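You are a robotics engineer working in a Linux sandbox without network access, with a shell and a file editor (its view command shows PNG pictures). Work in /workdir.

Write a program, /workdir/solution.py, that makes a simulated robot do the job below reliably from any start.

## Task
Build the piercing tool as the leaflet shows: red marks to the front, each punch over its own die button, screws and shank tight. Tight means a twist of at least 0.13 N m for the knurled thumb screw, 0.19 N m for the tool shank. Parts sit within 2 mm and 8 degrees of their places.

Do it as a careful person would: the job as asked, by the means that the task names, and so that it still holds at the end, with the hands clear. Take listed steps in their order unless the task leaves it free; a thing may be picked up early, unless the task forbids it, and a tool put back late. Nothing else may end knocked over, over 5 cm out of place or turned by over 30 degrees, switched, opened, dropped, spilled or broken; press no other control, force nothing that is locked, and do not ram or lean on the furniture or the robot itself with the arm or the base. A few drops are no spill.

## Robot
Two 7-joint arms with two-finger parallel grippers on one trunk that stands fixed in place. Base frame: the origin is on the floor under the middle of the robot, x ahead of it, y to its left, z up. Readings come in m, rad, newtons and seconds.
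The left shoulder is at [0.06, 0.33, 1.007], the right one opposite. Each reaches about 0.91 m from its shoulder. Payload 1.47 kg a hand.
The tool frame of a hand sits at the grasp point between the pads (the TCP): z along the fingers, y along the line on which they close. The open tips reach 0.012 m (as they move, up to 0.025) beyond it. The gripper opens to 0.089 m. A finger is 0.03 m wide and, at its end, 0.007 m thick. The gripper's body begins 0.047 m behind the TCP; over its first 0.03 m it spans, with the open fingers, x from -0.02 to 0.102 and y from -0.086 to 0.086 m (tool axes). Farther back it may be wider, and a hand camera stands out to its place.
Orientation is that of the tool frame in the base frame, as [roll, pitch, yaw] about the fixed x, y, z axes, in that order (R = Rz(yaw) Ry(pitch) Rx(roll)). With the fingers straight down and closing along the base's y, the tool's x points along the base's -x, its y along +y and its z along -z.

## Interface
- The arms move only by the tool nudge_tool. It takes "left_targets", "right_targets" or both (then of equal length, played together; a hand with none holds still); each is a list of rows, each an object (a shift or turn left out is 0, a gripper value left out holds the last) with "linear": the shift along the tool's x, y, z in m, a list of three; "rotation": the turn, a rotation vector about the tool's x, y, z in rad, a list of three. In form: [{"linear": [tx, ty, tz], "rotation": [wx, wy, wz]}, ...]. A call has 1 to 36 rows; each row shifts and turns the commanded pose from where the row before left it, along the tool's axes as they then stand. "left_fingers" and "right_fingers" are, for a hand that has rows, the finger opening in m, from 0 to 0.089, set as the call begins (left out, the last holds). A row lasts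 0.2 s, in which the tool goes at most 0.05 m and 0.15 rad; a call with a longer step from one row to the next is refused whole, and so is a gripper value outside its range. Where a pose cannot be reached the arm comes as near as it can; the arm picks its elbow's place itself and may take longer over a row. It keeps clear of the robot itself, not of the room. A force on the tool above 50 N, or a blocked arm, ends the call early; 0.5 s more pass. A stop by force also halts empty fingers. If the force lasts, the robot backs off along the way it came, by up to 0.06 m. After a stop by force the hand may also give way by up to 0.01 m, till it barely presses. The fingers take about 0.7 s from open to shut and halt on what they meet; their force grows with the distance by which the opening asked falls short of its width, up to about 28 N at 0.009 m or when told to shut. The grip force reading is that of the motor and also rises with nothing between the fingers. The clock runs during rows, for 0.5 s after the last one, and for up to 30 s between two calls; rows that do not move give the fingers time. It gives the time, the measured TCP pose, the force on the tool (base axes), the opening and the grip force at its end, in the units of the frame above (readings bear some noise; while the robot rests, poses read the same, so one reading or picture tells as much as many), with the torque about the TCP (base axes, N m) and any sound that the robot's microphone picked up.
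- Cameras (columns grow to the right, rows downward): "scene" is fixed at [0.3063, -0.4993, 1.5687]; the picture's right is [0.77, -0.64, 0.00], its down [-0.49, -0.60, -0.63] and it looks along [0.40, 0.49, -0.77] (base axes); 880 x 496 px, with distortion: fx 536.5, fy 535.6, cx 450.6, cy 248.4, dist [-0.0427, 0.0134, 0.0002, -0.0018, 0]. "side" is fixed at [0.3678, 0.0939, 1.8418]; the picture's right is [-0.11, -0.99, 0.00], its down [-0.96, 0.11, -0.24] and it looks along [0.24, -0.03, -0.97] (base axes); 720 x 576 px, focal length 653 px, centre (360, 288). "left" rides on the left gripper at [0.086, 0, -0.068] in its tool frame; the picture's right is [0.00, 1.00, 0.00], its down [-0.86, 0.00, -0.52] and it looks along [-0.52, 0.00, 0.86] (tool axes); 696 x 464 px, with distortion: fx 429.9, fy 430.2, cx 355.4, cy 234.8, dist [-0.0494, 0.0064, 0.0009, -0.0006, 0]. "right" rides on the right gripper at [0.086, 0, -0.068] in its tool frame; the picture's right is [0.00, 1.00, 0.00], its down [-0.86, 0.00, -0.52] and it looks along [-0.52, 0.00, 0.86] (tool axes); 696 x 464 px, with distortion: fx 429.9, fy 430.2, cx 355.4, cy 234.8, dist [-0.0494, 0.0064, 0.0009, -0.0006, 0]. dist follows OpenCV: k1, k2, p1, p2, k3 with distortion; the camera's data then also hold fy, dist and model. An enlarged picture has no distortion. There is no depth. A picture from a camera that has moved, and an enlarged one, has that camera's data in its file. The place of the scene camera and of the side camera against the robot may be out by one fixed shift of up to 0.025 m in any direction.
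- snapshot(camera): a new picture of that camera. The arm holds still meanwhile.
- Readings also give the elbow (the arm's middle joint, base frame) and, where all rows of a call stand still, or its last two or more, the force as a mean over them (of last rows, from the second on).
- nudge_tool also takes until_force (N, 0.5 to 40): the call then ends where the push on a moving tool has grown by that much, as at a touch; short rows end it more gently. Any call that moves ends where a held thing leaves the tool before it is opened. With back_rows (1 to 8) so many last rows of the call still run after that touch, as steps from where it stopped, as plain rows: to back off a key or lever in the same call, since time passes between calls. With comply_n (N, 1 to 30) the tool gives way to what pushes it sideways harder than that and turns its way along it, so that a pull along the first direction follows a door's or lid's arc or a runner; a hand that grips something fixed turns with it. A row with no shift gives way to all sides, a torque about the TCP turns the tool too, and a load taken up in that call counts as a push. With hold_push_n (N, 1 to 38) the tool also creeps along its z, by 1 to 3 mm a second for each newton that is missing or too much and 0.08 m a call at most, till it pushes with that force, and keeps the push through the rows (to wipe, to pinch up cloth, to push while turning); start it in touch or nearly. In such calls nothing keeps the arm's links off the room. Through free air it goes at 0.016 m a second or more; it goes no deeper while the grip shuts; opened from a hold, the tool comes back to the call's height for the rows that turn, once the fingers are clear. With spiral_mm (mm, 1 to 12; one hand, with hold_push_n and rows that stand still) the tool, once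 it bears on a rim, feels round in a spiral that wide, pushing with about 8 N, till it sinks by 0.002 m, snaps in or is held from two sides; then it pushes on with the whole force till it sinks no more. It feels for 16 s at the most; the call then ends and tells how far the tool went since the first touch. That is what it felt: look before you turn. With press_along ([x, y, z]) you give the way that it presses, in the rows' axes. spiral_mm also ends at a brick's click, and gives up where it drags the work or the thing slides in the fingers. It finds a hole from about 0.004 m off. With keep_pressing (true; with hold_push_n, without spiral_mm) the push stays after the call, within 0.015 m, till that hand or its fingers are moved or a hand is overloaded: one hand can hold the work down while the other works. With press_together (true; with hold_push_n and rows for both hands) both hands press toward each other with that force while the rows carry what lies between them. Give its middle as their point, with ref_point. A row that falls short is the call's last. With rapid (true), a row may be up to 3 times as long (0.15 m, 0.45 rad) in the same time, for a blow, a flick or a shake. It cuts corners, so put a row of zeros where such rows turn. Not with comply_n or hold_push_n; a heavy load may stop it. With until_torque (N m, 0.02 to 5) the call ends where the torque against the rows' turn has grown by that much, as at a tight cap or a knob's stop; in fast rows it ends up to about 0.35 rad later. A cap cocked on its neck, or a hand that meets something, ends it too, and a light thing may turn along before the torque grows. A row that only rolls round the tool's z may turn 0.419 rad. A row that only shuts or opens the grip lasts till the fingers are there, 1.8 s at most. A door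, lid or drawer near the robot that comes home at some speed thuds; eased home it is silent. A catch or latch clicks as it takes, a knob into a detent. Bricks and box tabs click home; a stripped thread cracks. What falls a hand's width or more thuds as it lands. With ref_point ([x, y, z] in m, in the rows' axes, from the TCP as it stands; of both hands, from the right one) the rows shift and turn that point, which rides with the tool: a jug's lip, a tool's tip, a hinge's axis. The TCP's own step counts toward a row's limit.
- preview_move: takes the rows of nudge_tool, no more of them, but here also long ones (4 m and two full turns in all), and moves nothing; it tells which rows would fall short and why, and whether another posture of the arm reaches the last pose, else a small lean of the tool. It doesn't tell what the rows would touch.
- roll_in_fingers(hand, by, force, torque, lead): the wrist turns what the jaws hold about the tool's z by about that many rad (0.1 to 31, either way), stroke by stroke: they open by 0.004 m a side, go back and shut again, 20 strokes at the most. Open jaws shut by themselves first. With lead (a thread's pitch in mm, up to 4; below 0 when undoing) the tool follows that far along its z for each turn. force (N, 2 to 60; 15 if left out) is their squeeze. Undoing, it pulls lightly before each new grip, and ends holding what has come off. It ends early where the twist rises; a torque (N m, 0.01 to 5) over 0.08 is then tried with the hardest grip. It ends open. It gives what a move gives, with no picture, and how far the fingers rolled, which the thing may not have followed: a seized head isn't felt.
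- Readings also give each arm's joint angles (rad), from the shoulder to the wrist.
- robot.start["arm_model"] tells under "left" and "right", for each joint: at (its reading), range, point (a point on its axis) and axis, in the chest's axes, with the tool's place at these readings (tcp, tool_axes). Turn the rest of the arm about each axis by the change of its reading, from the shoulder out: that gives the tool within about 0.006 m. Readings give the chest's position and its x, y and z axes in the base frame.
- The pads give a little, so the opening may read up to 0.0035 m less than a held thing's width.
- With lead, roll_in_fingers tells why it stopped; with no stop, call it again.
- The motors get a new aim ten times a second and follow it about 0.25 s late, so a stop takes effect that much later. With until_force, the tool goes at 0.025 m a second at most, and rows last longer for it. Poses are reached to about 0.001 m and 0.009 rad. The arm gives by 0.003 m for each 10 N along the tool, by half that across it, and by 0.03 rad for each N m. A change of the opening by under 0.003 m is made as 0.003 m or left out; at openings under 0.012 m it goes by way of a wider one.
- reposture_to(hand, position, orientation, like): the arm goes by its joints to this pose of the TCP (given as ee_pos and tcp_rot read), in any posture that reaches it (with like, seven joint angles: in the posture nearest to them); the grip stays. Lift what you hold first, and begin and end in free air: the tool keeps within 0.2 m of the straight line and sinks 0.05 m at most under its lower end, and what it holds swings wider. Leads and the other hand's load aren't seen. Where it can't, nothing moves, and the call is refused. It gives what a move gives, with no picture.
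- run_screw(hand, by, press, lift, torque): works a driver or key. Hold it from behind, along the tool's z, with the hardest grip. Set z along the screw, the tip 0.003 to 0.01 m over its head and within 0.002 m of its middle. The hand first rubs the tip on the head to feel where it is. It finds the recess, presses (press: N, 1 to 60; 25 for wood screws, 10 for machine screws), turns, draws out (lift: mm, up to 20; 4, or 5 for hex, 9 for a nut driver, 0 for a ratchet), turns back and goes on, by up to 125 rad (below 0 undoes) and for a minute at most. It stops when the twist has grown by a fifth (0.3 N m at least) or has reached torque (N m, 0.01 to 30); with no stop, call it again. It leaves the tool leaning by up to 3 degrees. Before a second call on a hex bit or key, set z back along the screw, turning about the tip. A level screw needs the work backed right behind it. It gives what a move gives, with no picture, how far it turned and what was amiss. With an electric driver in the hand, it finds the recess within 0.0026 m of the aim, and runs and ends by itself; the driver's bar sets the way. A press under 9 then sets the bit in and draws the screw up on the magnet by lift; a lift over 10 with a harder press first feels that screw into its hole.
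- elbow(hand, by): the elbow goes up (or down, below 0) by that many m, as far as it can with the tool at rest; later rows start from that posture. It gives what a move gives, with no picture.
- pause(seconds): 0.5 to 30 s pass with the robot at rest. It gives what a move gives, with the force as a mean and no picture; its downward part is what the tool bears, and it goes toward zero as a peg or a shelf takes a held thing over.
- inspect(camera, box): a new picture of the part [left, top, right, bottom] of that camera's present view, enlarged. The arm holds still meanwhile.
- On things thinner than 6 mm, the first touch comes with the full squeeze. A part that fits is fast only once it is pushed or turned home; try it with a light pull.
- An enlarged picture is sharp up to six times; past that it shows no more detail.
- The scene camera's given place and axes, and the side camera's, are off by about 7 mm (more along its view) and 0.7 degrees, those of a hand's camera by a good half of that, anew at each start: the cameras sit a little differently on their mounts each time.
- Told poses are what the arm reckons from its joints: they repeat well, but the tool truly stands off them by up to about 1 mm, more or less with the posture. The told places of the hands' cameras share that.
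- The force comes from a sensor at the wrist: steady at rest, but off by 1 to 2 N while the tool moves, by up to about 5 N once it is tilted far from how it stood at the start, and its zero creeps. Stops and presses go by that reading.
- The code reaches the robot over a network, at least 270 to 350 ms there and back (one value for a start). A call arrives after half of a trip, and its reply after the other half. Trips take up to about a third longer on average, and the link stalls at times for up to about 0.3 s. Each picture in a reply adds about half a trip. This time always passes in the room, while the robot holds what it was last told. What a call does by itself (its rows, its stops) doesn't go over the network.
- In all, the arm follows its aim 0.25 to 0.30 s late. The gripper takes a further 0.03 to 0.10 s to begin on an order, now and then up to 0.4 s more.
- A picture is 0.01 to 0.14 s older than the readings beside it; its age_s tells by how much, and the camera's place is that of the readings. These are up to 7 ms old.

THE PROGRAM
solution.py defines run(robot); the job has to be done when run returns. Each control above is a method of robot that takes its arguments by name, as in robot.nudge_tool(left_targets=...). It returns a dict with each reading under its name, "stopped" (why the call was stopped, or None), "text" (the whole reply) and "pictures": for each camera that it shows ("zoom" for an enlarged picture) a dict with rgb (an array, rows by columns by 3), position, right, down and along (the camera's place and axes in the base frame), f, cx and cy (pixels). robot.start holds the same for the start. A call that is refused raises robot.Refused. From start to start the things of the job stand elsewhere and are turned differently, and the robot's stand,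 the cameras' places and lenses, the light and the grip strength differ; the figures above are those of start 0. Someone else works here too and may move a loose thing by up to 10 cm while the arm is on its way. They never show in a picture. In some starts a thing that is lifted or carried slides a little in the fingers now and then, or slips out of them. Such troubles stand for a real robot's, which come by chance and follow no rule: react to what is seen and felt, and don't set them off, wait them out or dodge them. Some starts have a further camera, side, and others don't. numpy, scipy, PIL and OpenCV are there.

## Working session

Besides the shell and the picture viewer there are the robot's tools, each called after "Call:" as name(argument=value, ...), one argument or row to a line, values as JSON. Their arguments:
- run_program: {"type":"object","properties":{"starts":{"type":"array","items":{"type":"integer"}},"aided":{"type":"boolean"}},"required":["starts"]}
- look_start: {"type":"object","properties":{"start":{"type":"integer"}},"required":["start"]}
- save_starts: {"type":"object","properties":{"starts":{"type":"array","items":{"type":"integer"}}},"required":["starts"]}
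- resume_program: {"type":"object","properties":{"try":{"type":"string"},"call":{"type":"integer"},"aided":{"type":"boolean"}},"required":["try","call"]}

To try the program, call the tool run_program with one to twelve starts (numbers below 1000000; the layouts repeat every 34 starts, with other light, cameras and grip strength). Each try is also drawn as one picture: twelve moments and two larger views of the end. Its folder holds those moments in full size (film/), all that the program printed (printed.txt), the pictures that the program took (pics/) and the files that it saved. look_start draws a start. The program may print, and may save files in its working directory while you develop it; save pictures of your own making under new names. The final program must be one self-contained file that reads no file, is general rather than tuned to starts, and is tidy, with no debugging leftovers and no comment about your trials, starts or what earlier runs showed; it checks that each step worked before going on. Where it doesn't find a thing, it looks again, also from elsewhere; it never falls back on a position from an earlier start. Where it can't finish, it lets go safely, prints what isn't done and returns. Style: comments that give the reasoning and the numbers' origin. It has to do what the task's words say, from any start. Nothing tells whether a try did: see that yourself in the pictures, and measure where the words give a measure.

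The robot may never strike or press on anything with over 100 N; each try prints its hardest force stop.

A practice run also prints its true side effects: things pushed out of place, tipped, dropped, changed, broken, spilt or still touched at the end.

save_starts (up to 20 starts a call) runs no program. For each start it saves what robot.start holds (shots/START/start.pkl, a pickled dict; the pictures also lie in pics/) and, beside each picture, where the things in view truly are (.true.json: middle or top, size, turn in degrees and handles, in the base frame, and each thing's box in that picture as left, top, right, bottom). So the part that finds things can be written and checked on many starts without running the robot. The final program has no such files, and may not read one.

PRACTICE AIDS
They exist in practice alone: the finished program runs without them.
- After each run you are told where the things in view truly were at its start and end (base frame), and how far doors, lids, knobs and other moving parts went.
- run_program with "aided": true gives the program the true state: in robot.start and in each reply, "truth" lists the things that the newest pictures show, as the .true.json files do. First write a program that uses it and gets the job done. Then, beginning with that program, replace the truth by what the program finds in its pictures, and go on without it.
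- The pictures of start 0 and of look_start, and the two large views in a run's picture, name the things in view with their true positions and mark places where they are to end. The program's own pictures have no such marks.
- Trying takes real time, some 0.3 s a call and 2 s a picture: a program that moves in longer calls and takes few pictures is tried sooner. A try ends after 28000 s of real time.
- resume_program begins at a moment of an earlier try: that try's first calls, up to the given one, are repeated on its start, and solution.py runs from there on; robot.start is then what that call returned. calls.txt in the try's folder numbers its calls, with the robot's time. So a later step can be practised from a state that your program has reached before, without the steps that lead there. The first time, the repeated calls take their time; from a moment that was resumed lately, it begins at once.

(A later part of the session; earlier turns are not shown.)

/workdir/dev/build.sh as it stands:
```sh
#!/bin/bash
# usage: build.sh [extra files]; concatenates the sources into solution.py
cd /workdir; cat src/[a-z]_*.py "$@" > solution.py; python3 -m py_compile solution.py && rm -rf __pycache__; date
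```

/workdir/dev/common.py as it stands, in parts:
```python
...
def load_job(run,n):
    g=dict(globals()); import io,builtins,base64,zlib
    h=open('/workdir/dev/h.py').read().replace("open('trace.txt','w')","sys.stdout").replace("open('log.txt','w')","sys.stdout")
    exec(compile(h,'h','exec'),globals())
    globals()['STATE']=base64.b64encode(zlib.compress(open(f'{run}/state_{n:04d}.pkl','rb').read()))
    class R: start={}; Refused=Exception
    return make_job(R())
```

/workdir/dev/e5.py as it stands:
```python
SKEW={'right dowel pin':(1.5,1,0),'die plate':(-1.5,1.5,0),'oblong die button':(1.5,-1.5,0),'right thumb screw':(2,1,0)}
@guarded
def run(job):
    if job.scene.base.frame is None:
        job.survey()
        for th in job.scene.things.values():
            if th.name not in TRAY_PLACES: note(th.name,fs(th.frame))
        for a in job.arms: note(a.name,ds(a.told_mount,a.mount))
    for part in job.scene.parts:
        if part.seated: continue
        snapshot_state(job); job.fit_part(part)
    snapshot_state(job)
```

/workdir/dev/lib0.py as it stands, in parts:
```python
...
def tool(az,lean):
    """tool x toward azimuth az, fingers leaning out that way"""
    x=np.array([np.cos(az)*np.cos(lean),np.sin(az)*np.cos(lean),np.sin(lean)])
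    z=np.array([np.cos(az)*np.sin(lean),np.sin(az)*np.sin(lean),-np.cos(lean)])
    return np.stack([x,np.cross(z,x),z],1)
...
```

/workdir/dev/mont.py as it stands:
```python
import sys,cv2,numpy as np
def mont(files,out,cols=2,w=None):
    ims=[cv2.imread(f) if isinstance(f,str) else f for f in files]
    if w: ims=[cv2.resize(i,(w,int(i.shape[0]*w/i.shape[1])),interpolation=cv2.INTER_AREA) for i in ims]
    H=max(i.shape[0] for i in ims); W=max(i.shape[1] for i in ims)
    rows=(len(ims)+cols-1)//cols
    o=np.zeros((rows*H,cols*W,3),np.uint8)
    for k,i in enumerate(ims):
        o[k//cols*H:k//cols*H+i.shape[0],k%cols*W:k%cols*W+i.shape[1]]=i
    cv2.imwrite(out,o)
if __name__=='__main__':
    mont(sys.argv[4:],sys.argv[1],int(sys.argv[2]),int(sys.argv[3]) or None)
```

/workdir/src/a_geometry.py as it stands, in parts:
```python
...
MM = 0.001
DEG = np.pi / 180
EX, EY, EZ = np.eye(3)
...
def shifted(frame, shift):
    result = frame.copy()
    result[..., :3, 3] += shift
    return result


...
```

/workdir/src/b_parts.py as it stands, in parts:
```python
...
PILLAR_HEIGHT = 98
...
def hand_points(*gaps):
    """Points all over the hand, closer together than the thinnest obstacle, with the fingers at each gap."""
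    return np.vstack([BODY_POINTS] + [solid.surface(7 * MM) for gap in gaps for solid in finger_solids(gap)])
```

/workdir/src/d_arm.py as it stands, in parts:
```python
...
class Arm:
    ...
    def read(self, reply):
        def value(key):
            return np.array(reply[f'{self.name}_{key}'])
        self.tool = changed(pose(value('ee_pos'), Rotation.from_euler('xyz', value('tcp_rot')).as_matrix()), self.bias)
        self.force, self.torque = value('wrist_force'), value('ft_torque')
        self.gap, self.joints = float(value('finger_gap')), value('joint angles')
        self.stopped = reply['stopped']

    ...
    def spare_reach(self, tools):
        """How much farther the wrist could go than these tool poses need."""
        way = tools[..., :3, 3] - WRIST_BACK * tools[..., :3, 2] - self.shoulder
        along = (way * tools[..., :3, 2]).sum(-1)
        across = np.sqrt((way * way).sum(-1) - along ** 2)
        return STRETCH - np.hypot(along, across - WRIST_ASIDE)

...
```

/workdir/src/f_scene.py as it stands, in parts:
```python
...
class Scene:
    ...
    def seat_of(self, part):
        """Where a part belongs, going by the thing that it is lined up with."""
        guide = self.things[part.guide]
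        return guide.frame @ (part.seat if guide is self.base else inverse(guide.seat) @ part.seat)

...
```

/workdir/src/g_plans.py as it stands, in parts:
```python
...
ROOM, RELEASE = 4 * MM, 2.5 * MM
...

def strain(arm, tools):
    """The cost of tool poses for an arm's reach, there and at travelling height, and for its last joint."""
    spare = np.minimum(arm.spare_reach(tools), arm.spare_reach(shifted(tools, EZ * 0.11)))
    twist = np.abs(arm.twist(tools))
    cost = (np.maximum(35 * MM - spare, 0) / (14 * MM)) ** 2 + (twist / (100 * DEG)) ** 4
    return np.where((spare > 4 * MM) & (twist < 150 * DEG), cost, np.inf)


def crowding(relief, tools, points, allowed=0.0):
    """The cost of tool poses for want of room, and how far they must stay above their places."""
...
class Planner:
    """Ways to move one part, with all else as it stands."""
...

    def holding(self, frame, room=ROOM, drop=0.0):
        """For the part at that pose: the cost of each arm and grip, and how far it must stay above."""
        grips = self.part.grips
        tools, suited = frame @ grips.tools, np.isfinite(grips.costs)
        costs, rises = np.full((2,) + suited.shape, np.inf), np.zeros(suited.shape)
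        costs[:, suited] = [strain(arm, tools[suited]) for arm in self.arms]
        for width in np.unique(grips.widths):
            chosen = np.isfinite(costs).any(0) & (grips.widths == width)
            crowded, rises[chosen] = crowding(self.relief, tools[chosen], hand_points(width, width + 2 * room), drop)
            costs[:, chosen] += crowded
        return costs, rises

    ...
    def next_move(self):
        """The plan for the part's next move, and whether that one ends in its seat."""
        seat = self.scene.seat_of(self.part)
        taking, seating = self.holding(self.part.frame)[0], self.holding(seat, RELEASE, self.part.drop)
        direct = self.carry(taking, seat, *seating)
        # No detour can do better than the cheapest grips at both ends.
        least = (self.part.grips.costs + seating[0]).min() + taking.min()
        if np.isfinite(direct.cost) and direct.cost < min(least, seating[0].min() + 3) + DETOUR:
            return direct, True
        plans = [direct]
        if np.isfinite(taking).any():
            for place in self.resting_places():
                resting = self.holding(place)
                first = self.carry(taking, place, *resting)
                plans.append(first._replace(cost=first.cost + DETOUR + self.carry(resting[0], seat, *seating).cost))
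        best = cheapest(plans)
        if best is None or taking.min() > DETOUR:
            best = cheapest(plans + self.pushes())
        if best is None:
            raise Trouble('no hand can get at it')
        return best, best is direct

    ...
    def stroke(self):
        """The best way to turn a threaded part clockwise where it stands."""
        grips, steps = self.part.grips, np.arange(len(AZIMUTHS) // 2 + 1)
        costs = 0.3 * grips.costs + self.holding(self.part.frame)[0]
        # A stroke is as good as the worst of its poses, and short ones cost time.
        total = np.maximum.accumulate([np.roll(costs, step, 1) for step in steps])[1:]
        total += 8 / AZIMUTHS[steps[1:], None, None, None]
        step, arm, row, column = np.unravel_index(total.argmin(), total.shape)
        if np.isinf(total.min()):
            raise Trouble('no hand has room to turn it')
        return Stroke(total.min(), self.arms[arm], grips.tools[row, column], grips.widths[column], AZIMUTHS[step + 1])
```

```bash
cd /workdir && python3 - <<'E'
p='src/g_plans.py'; s=open(p).read()
s=s.replace('''def strain(arm, tools):
    """The cost of tool poses for an arm's reach, there and at travelling height, and for its last joint."""
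    spare = np.minimum(arm.spare_reach(tools), arm.spare_reach(shifted(tools, EZ * 0.11)))''','''def strain(arm, tools, rise=0.1):
    """The cost of tool poses for an arm's last joint, and for its reach there and that much higher."""
    spare = np.minimum(arm.spare_reach(tools), arm.spare_reach(shifted(tools, EZ * rise)))''')
s=s.replace("def holding(self, frame, room=ROOM, drop=0.0):","def holding(self, frame, room=ROOM, drop=0.0, rise=None):")
s=s.replace('''        costs[:, suited] = [strain(arm, tools[suited]) for arm in self.arms]''','''        # Unless told otherwise, it has to be lifted over the pillars.
        rise = rise or self.scene.base.frame[2, 3] + (PILLAR_HEIGHT + 15) * MM - frame[2, 3]
        costs[:, suited] = [strain(arm, tools[suited], rise) for arm in self.arms]''')
s=s.replace("self.holding(self.part.frame)[0]\n        # A stroke","self.holding(self.part.frame, rise=30 * MM)[0]\n        # A stroke")
open(p,'w').write(s)
E
cat > dev/m18.py <<'E'
exec(open('/workdir/dev/common.py').read())
for dy in (-0.055,-0.03,0,0.03,0.06,0.1):
  job=load_job('runs/019_start2',122); sc=job.scene
  for t in sc.things.values():
    if t.frame is not None: t.frame=shifted(t.frame,EY*dy)
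  o=[]
  for part in sc.parts[4:]:
    part.frame=sc.seat_of(part); part.seated=True; g=part.grips
    if part.twist:
      P=Planner(job.arms,sc,part); s=P.stroke(); o.append('%.1f %s %.0f lean %.0f z %.0f|'%(s.cost,s.arm.name,s.angle/DEG,np.arcsin(s.tool[2,0])/DEG,s.tool[2,3]*1e3))
      if dy==0 and 'left' in part.name:
        put=part.frame@g.tools
        for k in range(len(g.widths)):
          l=round(np.arcsin(g.tools[0,k][2,0])/DEG)
          if l>25 or k%3==0: continue
          row=lambda c:''.join('.' if not np.isfinite(v) else str(min(9,int(v))) for v in np.roll(c,9))
          print('%2d %d'%(l,k%3),row(crowding(P.relief,put[:,k],hand_points(.02,.028))[0]),*[row(strain(a,put[:,k],0.03)) for a in job.arms])
  print(dy,*o)
E
python3 dev/m18.py
```

```text
-0.055 7.8 right 70 lean 30 z 64| 4.5 left 110 lean 30 z 64| 3.9 right 130 lean 25 z 42|
-0.03 8.3 right 60 lean 30 z 64| 4.5 left 110 lean 30 z 64| 4.1 right 130 lean 35 z 42|
 0 1 0....00000000000000....0000000000000 .................................... ....................................
 0 2 0....00000000000000....0000000000000 .................................... ....................................
 5 1 0....2000000000000....00000000000000 .........43221111111234............. ....................................
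 5 2 0....2000000000000....00000000000000 .........53221111111234............. ....................................
10 1 00....200000000026...600000000000000 ........5210000000000013............ ....................................
10 2 00....200000000022...600000000000000 ........5210000000000013............ ....................................
15 1 00....6.00000002.....000000000000000 ........4100000000000002............ ...................32223............
15 2 00....200000000026...600000000000000 ........4100000000000002............ ...................43334............
20 1 002.....2000000......000000000000000 ........30000000000000015........... .................310000012..........
20 2 00....62000000006....200000000000000 ........30000000000000015........... .................310000013..........
25 1 002..................000000000000000 ........20000000000000005........... ................30000000002.........
25 2 006.....00000006.....000000000000000 ........30000000000000005........... ................30000000003.........
0 8.5 right 60 lean 30 z 64| 4.4 left 120 lean 30 z 64| 3.9 left 130 lean 25 z 42|
0.03 8.0 left 70 lean 5 z 61| 4.5 left 120 lean 30 z 64| 3.8 left 140 lean 30 z 42|
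0.06 6.6 left 110 lean 0 z 60| 4.5 left 120 lean 25 z 64| 3.6 left 140 lean 15 z 41|
0.1 5.3 left 110 lean 0 z 60| 4.5 left 130 lean 25 z 64| 3.5 left 150 lean 10 z 40|
```

```bash
cd /workdir && sed -i 's|total += 8 / AZIMUTHS|total += 12 / AZIMUTHS|' src/g_plans.py && sed -i '1d' dev/e5.py && dev/build.sh dev/st.py dev/h.py dev/e5.py
```

```text
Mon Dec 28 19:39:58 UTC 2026
```

Call:
resume_program(
  try="runs/018_start2",
  call=33,
  aided=true,
)

```text
start 2: the program ran to its end; ended at 1153 s after 518 calls; force stops 0; side effects: none; picture: runs/025_start2/film.png
truly, at the start (base frame, m): packing plate middle [0.606, 0.336, 0.761], turned -74.0 degrees; die plate middle [0.688, 0.36, 0.764], turned -74.0 degrees; stripper plate middle [0.771, 0.385, 0.764], turned -74.0 degrees; punch holder middle [0.861, 0.447, 0.775], turned 118.0 degrees; backing plate middle [0.568, 0.138, 0.762], turned -83.0 degrees; round die button middle [0.614, -0.127, 0.77], turned -102.0 degrees; round punch middle [0.671, -0.139, 0.772], turned -102.0 degrees; square die button middle [0.603, -0.176, 0.77], turned -102.0 degrees; square punch middle [0.661, -0.188, 0.772], turned -102.0 degrees; oblong die button middle [0.593, -0.225, 0.77], turned -102.0 degrees; oblong punch middle [0.651, -0.237, 0.772], turned -102.0 degrees; triangular die button middle [0.583, -0.274, 0.77], turned -102.0 degrees; triangular punch middle [0.641, -0.286, 0.772], turned -102.0 degrees; dowel pin middle [0.725, -0.15, 0.769], turned -102.0 degrees; die spring middle [0.784, -0.163, 0.792], turned -102.0 degrees; dowel pin middle [0.715, -0.199, 0.769], turned -102.0 degrees
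truly, at the end (base frame, m): packing plate middle [0.711, 0.03, 0.765], turned -90.0 degrees; die plate middle [0.711, 0.03, 0.774], turned -90.0 degrees; stripper plate middle [0.712, 0.03, 0.787], turned -90.0 degrees; punch holder middle [0.861, 0.447, 0.775], turned 118.0 degrees; backing plate middle [0.568, 0.138, 0.762], turned -83.0 degrees; round die button middle [0.712, 0.074, 0.774], turned -86.0 degrees; round punch middle [0.671, -0.139, 0.772], turned -102.0 degrees; square die button middle [0.712, 0.051, 0.774], turned -89.0 degrees; square punch middle [0.661, -0.188, 0.772], turned -102.0 degrees; oblong die button middle [0.712, 0.01, 0.774], turned -88.0 degrees; oblong punch middle [0.651, -0.237, 0.772], turned -102.0 degrees; triangular die button middle [0.712, -0.013, 0.774], turned -93.0 degrees; triangular punch middle [0.641, -0.286, 0.772], turned -102.0 degrees; dowel pin middle [0.692, 0.061, 0.774], turned -101.0 degrees; die spring middle [0.737, 0.059, 0.828], turned -16.0 degrees; dowel pin middle [0.73, -0.019, 0.774], turned -79.0 degrees
ine 1502, in insert
    self.travel(arm, shifted(plan.goal, EZ * part.entry) @ inverse(self.in_hand))
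    ~~~~~~~~~~~^^^^^^^^^^^^^^^^^^^^^^^^^^^^^^^^^^^^^^^^^^^^^^^^^^^^^^^^^^^^^^^^^^
  File "solution.py", line 1339, in travel
    arm.move(goal)
    ~~~~~~~~^^^^^^
  File "solution.py", line 882, in move
    return self.follow(self.path(self.aim, goal, pace) + [goal], **options)
           ~~~~~~~~~~~^^^^^^^^^^^^^^^^^^^^^^^^^^^^^^^^^^^^^^^^^^^^^^^^^^^^^
  File "solution.py", line 875, in follow
    raise Trouble('it slipped out of the fingers')
<run_path>.Trouble: it slipped out of the fingers
```

```bash
cd /workdir; cat $(ls -d runs/* | tail -1)/log.txt | grep -vE "^[0-9]+ (held|guide|down|shut|up) " | cut -c1-200
```

```text
33 left dowel pin True  0.1 r az120 l15 at [ 0  0 29] w8 d0.0 spare 103 50 tw -4 2 to [692  60 749] y-0
35 seen [-0.01 -0.73 -0.01] [ 0.02 -0.01  0.01] 0.7 0.82
37 seen [-0.33 -0.08  0.01] [ 0.01 -0.01  0.03] 0.67 0.77
46 miss [ 0.09  0.2  15.13] [0.5  0.04 0.16] bias [-0.13  0.11 -0.26]
47   down to [-0.52  0.39 -1.  ] [0.44 0.13 0.17] [-0.1  0.3  1.7] None
50 placed [-0.3  -0.43 -0.15] [ 0.06 -0.05 -0.02] 0.73 0.84
50 right dowel pin True  1.4 l az50 l40 at [ 2  2 35] w8 d0.0 spare 29 116 tw 21 21 to [730 -20 749] y-0
53 seen [ 0.29  0.78 -0.05] [-0.04  0.02 -0.03] 0.57 0.7
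55 seen [-0.32 -0.33  0.06] [ 0.03 -0.04 -0.02] 0.69 0.78
68 miss [ 0.17 -0.14 14.45] [-0.01 -0.27  0.12] bias [-0.08 -0.18 -0.15]
69   down to [ 0.24  0.17 -0.55] [ 0.02 -0.25  0.12] [-1.6 -1.2  1.7] None
72 placed [ 0.23  0.43 -0.23] [-0.01  0.07 -0.01] 0.61 0.68
72 packing plate True  4.6 l az180 l-15 at [-4  0  0] w56 d5.2 spare 189 35 tw -98 -109 to [711  29 761] y-0
74 seen [0.92 0.21 0.48] [ 0.98 -0.12  0.22] 0.77 0.88
76 seen [0.06 0.26 0.77] [ 0.23  0.12 -0.16] 0.76 0.9
86 miss [-0.53  0.34 38.27] [-0.15 -0.47  0.26] bias [-0.67  0.73 -0.51]
88   down to [0.33 0.43 5.12] [ 0.05 -0.07  0.24] [-0.3 -0.8 -2.4] None
91 placed [0.33 0.65 0.67] [-0.03  0.   -0.03] 0.68 0.0
91 die plate True  3.6 l az180 l-20 at [4 0 7] w56 d0.0 spare 115 40 tw -95 -108 to [711  29 767] y-0
93 seen [1.37 0.42 1.63] [ 0.22  0.73 -0.04] 0.69 0.86
95 seen [-0.71 -0.28  0.34] [-1.08  0.06 -0.21] 0.73 0.88
105 miss [-0.43  0.07 31.96] [-0.13 -0.04 -0.05] bias [-0.61  0.96 -0.36]
106   down to [ 1.57 -0.52 25.79] [-0.36 -0.21 -0.13] [-0.6 -1.4 -5.9] stopped in row 9 (le
111 miss [-0.51 -0.   31.78] [ 0.31  0.77 -0.25] bias [-0.54  0.89 -0.36]
118   down to [-1.66 -1.06 18.43] [-0.42  0.13 -0.16] [-1.  -0.3 -6.7] stopped in row 10 (l
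121 placed [0.33 0.31 0.29] [-0.02  0.01  0.57] 0.62 0.0
121 round die button True  4.1 r az130 l40 at [-5  6 16] w17 d8.3 spare 277 103 tw -15 -14 to [711  72 767] y-0
124 seen [-0.28 -0.5  -0.02] [ 0.03  0.   -0.19] 0.78 0.89
126 seen [-0.24 -0.15  0.01] [0.02 0.02 0.02] 0.77 0.88
135 miss [ 0.45  0.42 16.05] [ 0.16  0.37 -0.11] bias [-0.18  0.14 -0.35]
140   down to [-0.08  0.2   8.02] [ 0.06 -0.15  0.22] [ 0.8 -0.4  0.1] None
143 placed [-0.24 -0.06 -0.27] [ 0.   -0.01 -0.  ] 0.86 0.0
143 square die button True  3.8 l az90 l30 at [ 0  9 14] w17 d8.3 spare 81 122 tw -41 -31 to [711  49 767] y-0
146 seen [-0.08 -0.06 -0.08] [-0.   -0.02  0.09] 0.73 0.81
148 seen [-0.11 -0.15 -0.16] [-0.   -0.03  0.17] 0.75 0.84
159 miss [-0.21 -0.22 16.22] [-0.12  0.01  0.36] bias [0.04 0.27 0.07]
160   down to [-0.13 -0.36  8.61] [-0.13  0.02  0.34] [-0.3 -0.6 -0.8] None
163 placed [-0.55 -0.01  0.64] [-0.   -0.03  0.04] 0.75 0.89
163 oblong die button True  1.9 l az60 l35 at [ 4  8 15] w17 d8.3 spare 86 130 tw -7 6 to [711   9 767] y-0
165 seen [-0.03  0.07  0.03] [ 0.   -0.01  0.15] 0.74 0.82
167 seen [-0.34 -0.17  0.04] [ 0.   -0.01 -0.04] 0.73 0.81
176 miss [ 0.13  0.38 16.14] [ 0.27 -0.16  0.45] bias [-0.19 -0.21 -0.  ]
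177   down to [0.44 0.23 8.88] [ 0.27 -0.17  0.46] [-0.9 -1.1  0.1] None
180 placed [-0.32  0.18  0.16] [-0.01 -0.02 -0.01] 0.7 0.84
180 triangular die button True  4.2 l az50 l40 at [ 5  6 16] w17 d8.6 spare 70 130 tw 4 21 to [711 -14 767] y-0
182 seen [-0.    0.53  0.05] [-0.02  0.02  0.06] 0.81 0.91
184 seen [-0.15 -0.46  0.12] [ 0.   -0.01 -0.06] 0.8 0.89
193 miss [ 0.43  0.29 16.8 ] [ 0.71 -0.52  0.4 ] bias [ 0.01 -0.21 -0.01]
195   down to [-0.41  0.46  9.3 ] [ 0.12 -0.13 -0.11] [-1.1 -1.1  0.6] None
198 placed [-0.27  0.4   1.52] [-0.02 -0.01 -0.12] 0.67 0.84
198 stripper plate True  3.0 l az0 l20 at [-2  0  6] w56 d0.3 spare 31 41 tw 86 73 to [711  29 780] y-0
200 seen [-0.08 -0.76  0.78] [-1.1   0.19  0.02] 0.83 0.93
202 seen [-0.36  0.03 -0.18] [ 0.45 -0.2   0.03] 0.83 0.92
211 miss [ 0.36 -0.1  18.8 ] [-0.   -0.55 -0.03] bias [-0.25 -0.32 -0.  ]
212   down to [ 0.16  0.47 -0.37] [ 0.13 -0.33 -0.06] [-2.4  0.3 -1.7] None
215 placed [-0.31  1.   -0.32] [-0.01 -0.16  0.31] 0.82 0.9
215 left thumb screw True  0.3 r az120 l25 at [-1  1 41] w20 d0.0 spare 179 56 tw -14 0 to [730  60 761] y-0
218 seen [-0.35 -0.33  0.01] [-0.01 -0.   -0.05] 0.63 0.86
220 seen [-0.34 -0.15 -0.04] [-0.01 -0.   -0.03] 0.61 0.86
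229 miss [ 0.13  0.32 34.06] [ 0.12 -0.02  0.01] bias [-0.11  0.04  0.  ]
230   down to [-0.54 -0.19 -0.05] [ 0.09 -0.05  0.05] [-2.8 -1.5  2.2] None
233 placed [-0.13 -0.04 -0.83] [ 0.   -0.04 -0.01] 0.62 0.8
233 stroke 11.939641753088548 left 80.0 10.0 [-0.75 -4.27 70.22]
236 seen [-0.17  0.24 -0.08] [-0.01 -0.01 -0.07] 0.61 0.86
238 seen [ 0.19 -0.12 -0.01] [ 0.    0.01 -0.12] 0.6 0.83
242 stroke 0 gap 19.5 turned 80 twist 0.032 0.031 0.033 [-0.7 -0.4 -0.4] [-0.3 -0.2  0. ] [-0.8 -0.5  0. ] None
244 screw [-0.12  0.15 -0.34] [-0.01 -0.01 -0.19] 0.51
247 stroke 1 gap 19.9 turned 80 twist 0.026 0.028 0.023 [-0.9 -1.1 -0.3] [ 0.4 -0.4  2.4] [-0.6 -0.3 -0.2] None
251 stroke 2 gap 19.5 turned 80 twist 0.017 0.020 0.034 [-0.7 -1.5 -0.3] [ 0.1 -0.2 -1.6] [-0.8 -0.3  0.1] None
255 stroke 3 gap 19.5 turned 80 twist 0.012 0.032 0.034 [-0.9 -2.1  0. ] [-0.4 -1.2 -0.1] [-0.9 -0.6 -0.1] None
257 screw [-0.09  0.14 -1.14] [-0.01 -0.01 -0.19] 0.49
260 stroke 4 gap 19.9 turned 80 twist 0.034 0.042 0.045 [-0.6 -0.7 -0.8] [-0.3 -0.4  0. ] [-1.  -0.4  0.1] None
264 stroke 5 gap 19.5 turned 80 twist 0.026 0.034 0.034 [-0.6 -1.1 -0.2] [-0.7 -0.7  0. ] [-0.8 -0.3 -0.1] None
268 stroke 6 gap 19.5 turned 80 twist 0.006 0.050 0.024 [-0.8 -1.2 -0.2] [ 0.  -0.2 -0.1] [-0.8 -0.3  0.2] None
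270 screw [ 0.02  0.21 -1.82] [-0.01 -0.01 -0.19] 0.53
273 stroke 7 gap 19.9 turned 80 twist 0.024 0.041 0.024 [-0.6 -0.7  0. ] [-0.1 -0.5 -0.1] [-0.8 -0.5 -0.3] None
277 stroke 8 gap 19.5 turned 80 twist 0.035 0.022 0.033 [-0.4 -0.9 -0.6] [-0.3 -0.5 -0.2] [-0.6 -0.2 -0.5] None
281 stroke 9 gap 19.5 turned 80 twist 0.015 0.022 0.034 [-0.7 -0.9 -0.7] [-0.4 -1.2 -0.1] [-0.7 -0.1  0. ] None
283 screw [-0.12  0.25 -2.6 ] [-0.01 -0.01 -0.19] 0.53
286 stroke 10 gap 19.9 turned 80 twist 0.038 0.063 0.055 [-0.4 -1.8 -0.3] [-0.6 -2.1 -0.1] [-1.  -0.5 -0.4] None
290 stroke 11 gap 19.5 turned 80 twist 0.035 0.034 0.056 [-0.6 -1.  -0.5] [-0.9 -0.5 -0.2] [-1.3 -0.3 -0.2] None
294 stroke 12 gap 19.5 turned 80 twist 0.023 0.010 0.033 [-0.9 -0.5 -0.3] [ 0.  -0.9 -2.1] [-0.7 -0.2  0.2] None
296 screw [-0.02  0.12 -3.29] [-0.01 -0.01 -0.19] 0.6
299 stroke 13 gap 19.9 turned 80 twist 0.028 0.024 0.034 [-0.7 -1.6 -0.4] [-0.7 -1.4 -0.2] [-0.8 -0.6 -0.4] None
303 stroke 14 gap 19.5 turned 80 twist 0.050 0.051 0.045 [-0.5 -2.1 -0.3] [ 2.3 -4.9 -0.1] [-1.  -0.6  0.2] None
307 stroke 15 gap 19.5 turned 80 twist 0.021 0.053 0.034 [ 1.6 -2.8 -0.8] [ 2.  -3.7  1. ] [-0.9 -0.7 -0.2] None
309 screw [ 0.03  0.1  -3.94] [-0.01 -0.01 -0.19] 0.55
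312 stroke 16 gap 19.9 turned 80 twist 0.015 0.010 0.023 [-0.5 -2.7 -0.3] [ 0.1 -1.3 -0.1] [-0.6 -0.1 -0.2] None
316 stroke 17 gap 19.5 turned 80 twist 0.047 0.060 0.045 [-0.8 -1.5 -0.4] [-2.1 -3.5  0.2] [-0.9 -0.2 -0.1] None
320 stroke 18 gap 19.5 turned 80 twist 0.032 0.056 0.045 [-0.9 -2.3 -0.3] [-1.1 -2.8 -0.1] [-0.9 -0.1 -0.4] None
322 screw [ 0.02  0.15 -4.6 ] [-0.01 -0.01 -0.19] 0.56
325 stroke 19 gap 19.9 turned 80 twist 0.023 0.041 0.044 [-0.7 -0.7 -0.3] [ 2.4 -4.3  0.2] [-0.9 -0.2 -0.2] None
329 stroke 20 gap 0.0 turned 80 twist 0.013 0.067 0.035 [-1.2 -0.3  3.9] [-1.4 -1.8  7.7] [-1.  -0.3 -0.5] None
333 stroke 21 gap 19.9 turned 80 twist 0.015 0.046 0.023 [-1.1 -1.  -0.6] [ 5.5 -5.1 -6.1] [-0.6 -0.5 -0.1] None
335 screw [-0.03  0.17 -4.77] [-0.01 -0.01 -0.19] 0.57
338 stroke 22 gap 0.0 turned 80 twist 0.023 0.063 0.045 [-0.8 -0.3 -0.3] [-2.4 -0.1  3.7] [-1.   0.1  0. ] None
342 stroke 23 gap 19.5 turned 80 twist -0.050 0.183 0.034 [-1.3  0.2 -0.6] [-0.7  0.8 -3.2] [-0.9 -0.2 -0.3] None
346 stroke 24 gap 19.5 turned 22 twist -0.016 0.023 0.034 [-0.8 -0.7 -0.4] [-0.6 -0.2  0.5] [-0.7 -0.6 -0.5] stopped in row 4 (left hand): the held thing left the tool; the commanded pose is now the m
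348 screw [-0.05  0.18 -5.04] [-0.01 -0.01 -0.19] 0.5
351 stroke 25 gap 19.5 turned 11 twist 0.002 0.022 0.034 [-1.  -0.2 -0.6] [-1.6  0.1  0.7] [-0.9 -0.7 -0.2] stopped in row 4 (left hand): the torque grew by the amount asked; the commanded pose is now
355 stroke 26 gap 19.5 turned 20 twist 0.009 0.031 0.021 [-0.5  0.4 -0.5] [-1.2 -0.2  0.5] [-0.9 -0.2 -0.5] stopped in row 4 (left hand): the held thing left the tool; the commanded pose is now the me
359 stroke 27 gap 19.5 turned 11 twist 0.004 -0.018 0.023 [-0.8 -0.8 -0.4] [-2.6  0.3  1. ] [-1.2 -0.5 -0.6] stopped in row 4 (left hand): the torque grew by the amount asked; the commanded pose is no
361 screw [ 0.04  0.1  -4.75] [-0.01 -0.01 -0.19] 0.54
364 stroke 28 gap 19.5 turned 12 twist -0.035 -0.038 0.032 [ 0.  -1.1 -0.9] [ 0.1 -0.5 -0.1] [-0.8 -0.4 -0.3] stopped in row 4 (left hand): the torque grew by the amount asked; the commanded pose is n
368 stroke 29 gap 19.5 turned 21 twist -0.035 0.024 0.023 [-1.2 -0.9 -0.5] [-1.  -0.3  0.5] [-0.6 -0.3 -0.4] stopped in row 4 (left hand): the held thing left the tool; the commanded pose is now the m
372 stroke 30 gap 19.5 turned 21 twist -0.041 0.022 0.033 [-1.1  0.4 -0.6] [-0.5 -0.3  0.1] [-0.7 -0.5 -0.5] stopped in row 4 (left hand): the held thing left the tool; the commanded pose is now the m
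374 screw [-0.09  0.13 -5.2 ] [-0.01 -0.01 -0.19] 0.48
377 stroke 31 gap 19.5 turned 22 twist -0.006 0.022 0.023 [-1.  -0.7 -0.6] [-1.1 -0.2  0.9] [-0.6 -0.5 -0.6] stopped in row 4 (left hand): the held thing left the tool; the commanded pose is now the m
381 stroke 32 gap 19.5 turned 21 twist -0.036 0.023 0.034 [-0.7 -0.8 -0.3] [-0.6 -0.5  0.7] [-1.  -0.5 -0.3] stopped in row 4 (left hand): the held thing left the tool; the commanded pose is now the m
385 stroke 33 gap 19.5 turned 18 twist -0.003 0.020 0.033 [-1.1  0.9  0. ] [-0.3  0.1  0.6] [-1.1 -0.7 -0.5] stopped in row 4 (left hand): the held thing left the tool; the commanded pose is now the m
387 screw [-0.13  0.18 -5.25] [-0.01 -0.01 -0.19] 0.53
390 stroke 34 gap 19.5 turned 11 twist -0.029 -0.045 0.034 [-0.8 -0.1 -0.5] [-0.9 -1.1 -0.6] [-1.  -0.6 -0.5] stopped in row 4 (left hand): the torque grew by the amount asked; the commanded pose is n
394 stroke 35 gap 19.5 turned 17 twist -0.035 0.023 0.024 [-1.2 -0.9  0. ] [-0.9 -0.2  1.1] [-1.  -0.5 -0.2] stopped in row 4 (left hand): the held thing left the tool; the commanded pose is now the m
398 stroke 36 gap 19.5 turned 11 twist -0.030 -0.066 0.034 [-0.4  0.1 -0.3] [-0.1 -0.9 -0.4] [-0.5 -0.7 -0.6] stopped in row 4 (left hand): the torque grew by the amount asked; the commanded pose is n
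400 screw [-0.09  0.21 -5.39] [-0.01 -0.01 -0.19] 0.54
403 stroke 37 gap 19.5 turned 17 twist -0.025 0.023 0.023 [-0.8 -0.9 -0.3] [-0.6 -0.3  1. ] [-0.6 -0.3  0.2] stopped in row 4 (left hand): the held thing left the tool; the commanded pose is now the m
407 stroke 38 gap 19.5 turned 12 twist -0.008 -0.059 0.033 [-0.4 -0.4 -0.5] [-0.4 -0.2  0.1] [-0.7 -0.7 -0.3] stopped in row 4 (left hand): the torque grew by the amount asked; the commanded pose is n
411 stroke 39 gap 13.7 turned 12 twist 0.037 0.031 0.022 [-3.5  1.3  5.4] [-1.  -0.3  1.2] [-0.5 -0.5 -0.4] stopped in row 3 (left hand): the held thing left the tool; the commanded pose is now the me
413 screw [-0.04  0.14 -5.52] [-0.01 -0.01 -0.19] 0.51
415 screw [ 0.08  0.05 -5.65] [-0.01 -0.01 -0.19] 0.57
415 right thumb screw True  0.1 r az90 l10 at [ 0  0 38] w20 d0.0 spare 133 52 tw 16 29 to [692  -2 761] y-0
418 seen [-0.52 -0.55  0.04] [-0.   -0.01  0.03] 0.62 0.88
420 seen [-0.32  0.15  0.01] [ 0.01 -0.01  0.01] 0.62 0.89
430 miss [ 0.07  0.39 33.97] [ 0.44 -0.16  0.04] bias [ 0.17 -0.16 -0.24]
431   down to [-0.25  0.38 -0.15] [ 0.35 -0.16  0.04] [-3.4 -1.4  3.4] None
434 placed [-0.37  0.14  0.07] [-0.01 -0.05 -0.01] 0.59 0.84
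434 stroke 6.3154741978525175 left 119.99999999999999 29.999999999999996 [ 3.19 -8.76 64.14]
437 seen [-0.13  0.46 -0.03] [-0.01  0.01 -0.01] 0.57 0.7
439 seen [-0.2   0.16 -0.05] [-0.01  0.01 -0.03] 0.58 0.72
443 stroke 0 gap 19.5 turned 120 twist 0.008 0.116 0.112 [-0.3 -1.  -0.4] [-1.  -3.8  0.7] [-1.3 -0.5  0.3] None
445 screw [-0.04  0.63 -0.81] [-0.02  0.03 -0.04] 0.55
448 stroke 1 gap 19.5 turned 120 twist 0.044 0.139 0.124 [ 0.1 -1.6 -0.7] [-1.2 -4.5  0.3] [-1.5 -0.9 -0.3] None
452 stroke 2 gap 19.5 turned 120 twist 0.068 0.112 0.111 [-0.4 -1.2 -1. ] [-0.5 -4.7  0.2] [-1.4 -0.5  0.1] None
456 stroke 3 gap 19.5 turned 120 twist 0.075 0.129 0.110 [ 0.7 -3.1 -0.5] [ 1.4 -6.4  0.4] [-1.5 -1.   0.6] None
458 screw [-0.25  0.8  -1.03] [-0.02  0.02 -0.04] 0.6
461 stroke 4 gap 19.1 turned 120 twist 0.053 0.146 0.109 [ 1.6 -3.8 -1.1] [ 3.3 -8.1  0. ] [-1.4 -0.6  0. ] None
465 stroke 5 gap 19.9 turned 120 twist 0.035 0.135 0.099 [ 2.7 -5.1 -0.7] [ 1.6 -7.3  0.5] [-1.2 -0.5  0.3] None
469 stroke 6 gap 19.9 turned 120 twist 0.043 0.128 0.088 [ 3.5 -5.4 -0.6] [ 2.9 -8.2  0. ] [-1.  -1.1  0.2] None
471 screw [-0.39  0.68 -1.64] [-0.02  0.02 -0.04] 0.55
474 stroke 7 gap 19.5 turned 120 twist 0.048 0.156 0.121 [ 2.3 -5.6 -0.9] [ 3.4 -8.3  0.1] [-1.3 -1.  -0.2] None
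478 stroke 8 gap 19.9 turned 120 twist 0.055 0.109 0.099 [ 1.9 -4.5 -0.7] [ 0.8 -8.1  0.1] [-1.1 -1.   0.1] None
482 stroke 9 gap 19.5 turned 120 twist 0.030 0.148 0.110 [ 2.1 -4.5 -0.6] [ 2.2 -7.3  0.5] [-1.2 -0.8  0.6] None
484 screw [ 0.03  0.73 -2.46] [-0.02  0.03 -0.04] 0.54
487 stroke 10 gap 19.1 turned 120 twist 0.043 0.164 0.131 [ 2.6 -4.8 -0.8] [ 1.3 -7.3  0.2] [-1.3 -0.6  0.3] None
491 stroke 11 gap 19.5 turned 120 twist 0.053 0.162 0.120 [ 2.2 -4.5 -0.9] [ 3.1 -9.1  0.6] [-1.3 -0.9  0.7] None
495 stroke 12 gap 19.5 turned 120 twist 0.046 0.183 0.144 [ 2.6 -4.6 -0.6] [ 2.9 -7.5  0.6] [-1.7 -1.2  0.6] None
497 screw [-0.14  0.66 -3.88] [-0.02  0.02 -0.04] 0.56
500 stroke 13 gap 19.9 turned 120 twist 0.033 0.132 0.109 [ 2.6 -4.4 -0.3] [ 2.5 -8.7  0.2] [-1.3 -1.1  0.1] None
504 stroke 14 gap 19.5 turned 120 twist 0.067 0.107 0.100 [ 3.3 -6.1 -0.6] [ 4.8 -9.3  0.2] [-1.2 -1.   0.3] None
508 stroke 15 gap 19.5 turned 120 twist 0.062 0.131 0.101 [ 3.8 -7.  -0.9] [  6.5 -11.    0.4] [-1.3 -1.   0.6] None
510 screw [-0.24  0.58 -4.74] [-0.01  0.02 -0.04] 0.57
513 stroke 16 gap 19.9 turned 120 twist 0.053 0.134 0.134 [ 4.6 -6.9 -0.9] [  4.  -10.1   0.4] [-1.7 -1.3  0.5] None
517 stroke 17 gap 19.9 turned 119 twist 0.062 0.338 0.153 [ 1.9 -6.4 -0.6] [-1.1  0.9  2.7] [-1.7 -0.8  0.6] None
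521 stroke 18 gap 19.9 turned 120 twist 0.057 0.200 0.146 [-1.8  0.6 -0.5] [-1.  -1.3  0.2] [-1.5 -0.4  0.2] stopped in row 17 (left hand): the torque grew by the amount asked; the commanded pose is n
523 screw [-0.25  0.73 -5.19] [-0.02  0.02 -0.04] 0.62
526 stroke 19 gap 19.9 turned 120 twist -0.073 0.294 0.100 [-1.2  1.2 -0.5] [-1.5 -0.2  0.9] [-1.1 -0.4  0.6] None
530 stroke 20 gap 19.9 turned 117 twist -0.076 0.112 0.135 [-1.1  0.2 -0.7] [-1.2 -1.8  0.5] [-1.4 -0.3  0.5] stopped in row 17 (left hand): the torque grew by the amount asked; the commanded pose is 
534 stroke 21 gap 19.9 turned 90 twist -0.045 0.028 0.166 [-1.7  0.9 -0.5] [-1.8 -0.8  0.6] [-1.5 -0.9  0.6] stopped in row 13 (left hand): the torque grew by the amount asked; the commanded pose is n
536 screw [ 0.01  0.63 -5.27] [-0.01  0.03 -0.04] 0.63
539 stroke 22 gap 19.9 turned 120 twist 0.097 0.348 0.123 [-0.4 -0.9 -0.3] [-3.1 -1.7  0.5] [-1.4 -1.   0.1] None
541 screw [-0.36  0.62 -5.96] [-0.02  0.02 -0.04] 0.6
541 left die spring True  1.6 r az130 l25 at [ 0  0 38] w26 d0.3 spare 85 48 tw -19 -8 to [711 107 761] y-0
544 seen [-0.31 -0.47 -0.04] [ 0.08 -0.1  -0.01] 0.81 0.9
546 seen [ 0.01 -0.24 -0.03] [ 0.01 -0.01 -0.03] 0.8 0.9
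551 Traceback (most recent call last):
  File "solution.py", line 1652, in run
    try: body(job)
         ~~~~^^^^^
  File "solution.py", line 1665, in run
    snapshot_state(job); job.fit_part(part)
                         ~~~~~~~~~~~~^^^^^^
  File "solution.py", line 1580, in fit_part
    self.insert(part, plan)
    ~~~~~~~~~~~^^^^^^^^^^^^
  File "solution.py", line 1502, in insert
    self.travel(arm, shifted(plan.goal, EZ * part.entry) @ inverse(self.in_hand))
    ~~~~~~~~~~~^^^^^^^^^^^^^^^^^^^^^^^^^^^^^^^^^^^^^^^^^^^^^^^^^^^^^^^^^^^^^^^^^^
  File "solution.py", line 1339, in travel
    arm.move(goal)
    ~~~~~~~~^^^^^^
  File "solution.py", line 882, in move
    return self.follow(self.path(self.aim, goal, pace) + [goal], **options)
           ~~~~~~~~~~~^^^^^^^^^^^^^^^^^^^^^^^^^^^^^^^^^^^^^^^^^^^^^^^^^^^^^
  File "solution.py", line 875, in follow
    raise Trouble('it slipped out of the fingers')
<run_path>.Trouble: it slipped out of the fingers
```

```bash
cd /workdir; ls; ls runs | tail -5; wc -l src/*.py; ls runs/025_start2 | head -30; ls runs/025_start2/film
```

```text
dev
pics
runs
shots
solution.py
src
start0
v
021_start2
022_start2
023_start2
024_start2
025_start2
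  212 src/a_geometry.py
  193 src/b_parts.py
  243 src/c_vision.py
  263 src/d_arm.py
  115 src/e_grips.py
   96 src/f_scene.py
  172 src/g_plans.py
  290 src/h_job.py
 1584 total
calls.txt
film
film.png
log.txt
n0035_seen.jpg
n0037_seen.jpg
n0042_guide.jpg
n0042_held.jpg
n0046_guide.jpg
n0046_held.jpg
n0050_placed.jpg
n0053_seen.jpg
n0055_seen.jpg
n0060_guide.jpg
n0060_held.jpg
n0068_guide.jpg
n0068_held.jpg
n0072_placed.jpg
n0074_seen.jpg
n0076_seen.jpg
n0081_guide.jpg
n0081_held.jpg
n0086_guide.jpg
n0086_held.jpg
n0091_placed.jpg
n0093_seen.jpg
n0095_seen.jpg
n0100_guide.jpg
n0100_held.jpg
n0105_guide.jpg
00_65s.png
01_90s.png
02_133s.png
03_171s.png
04_218s.png
05_270s.png
06_383s.png
07_478s.png
08_596s.png
09_739s.png
10_1013s.png
11_1153s.png
```

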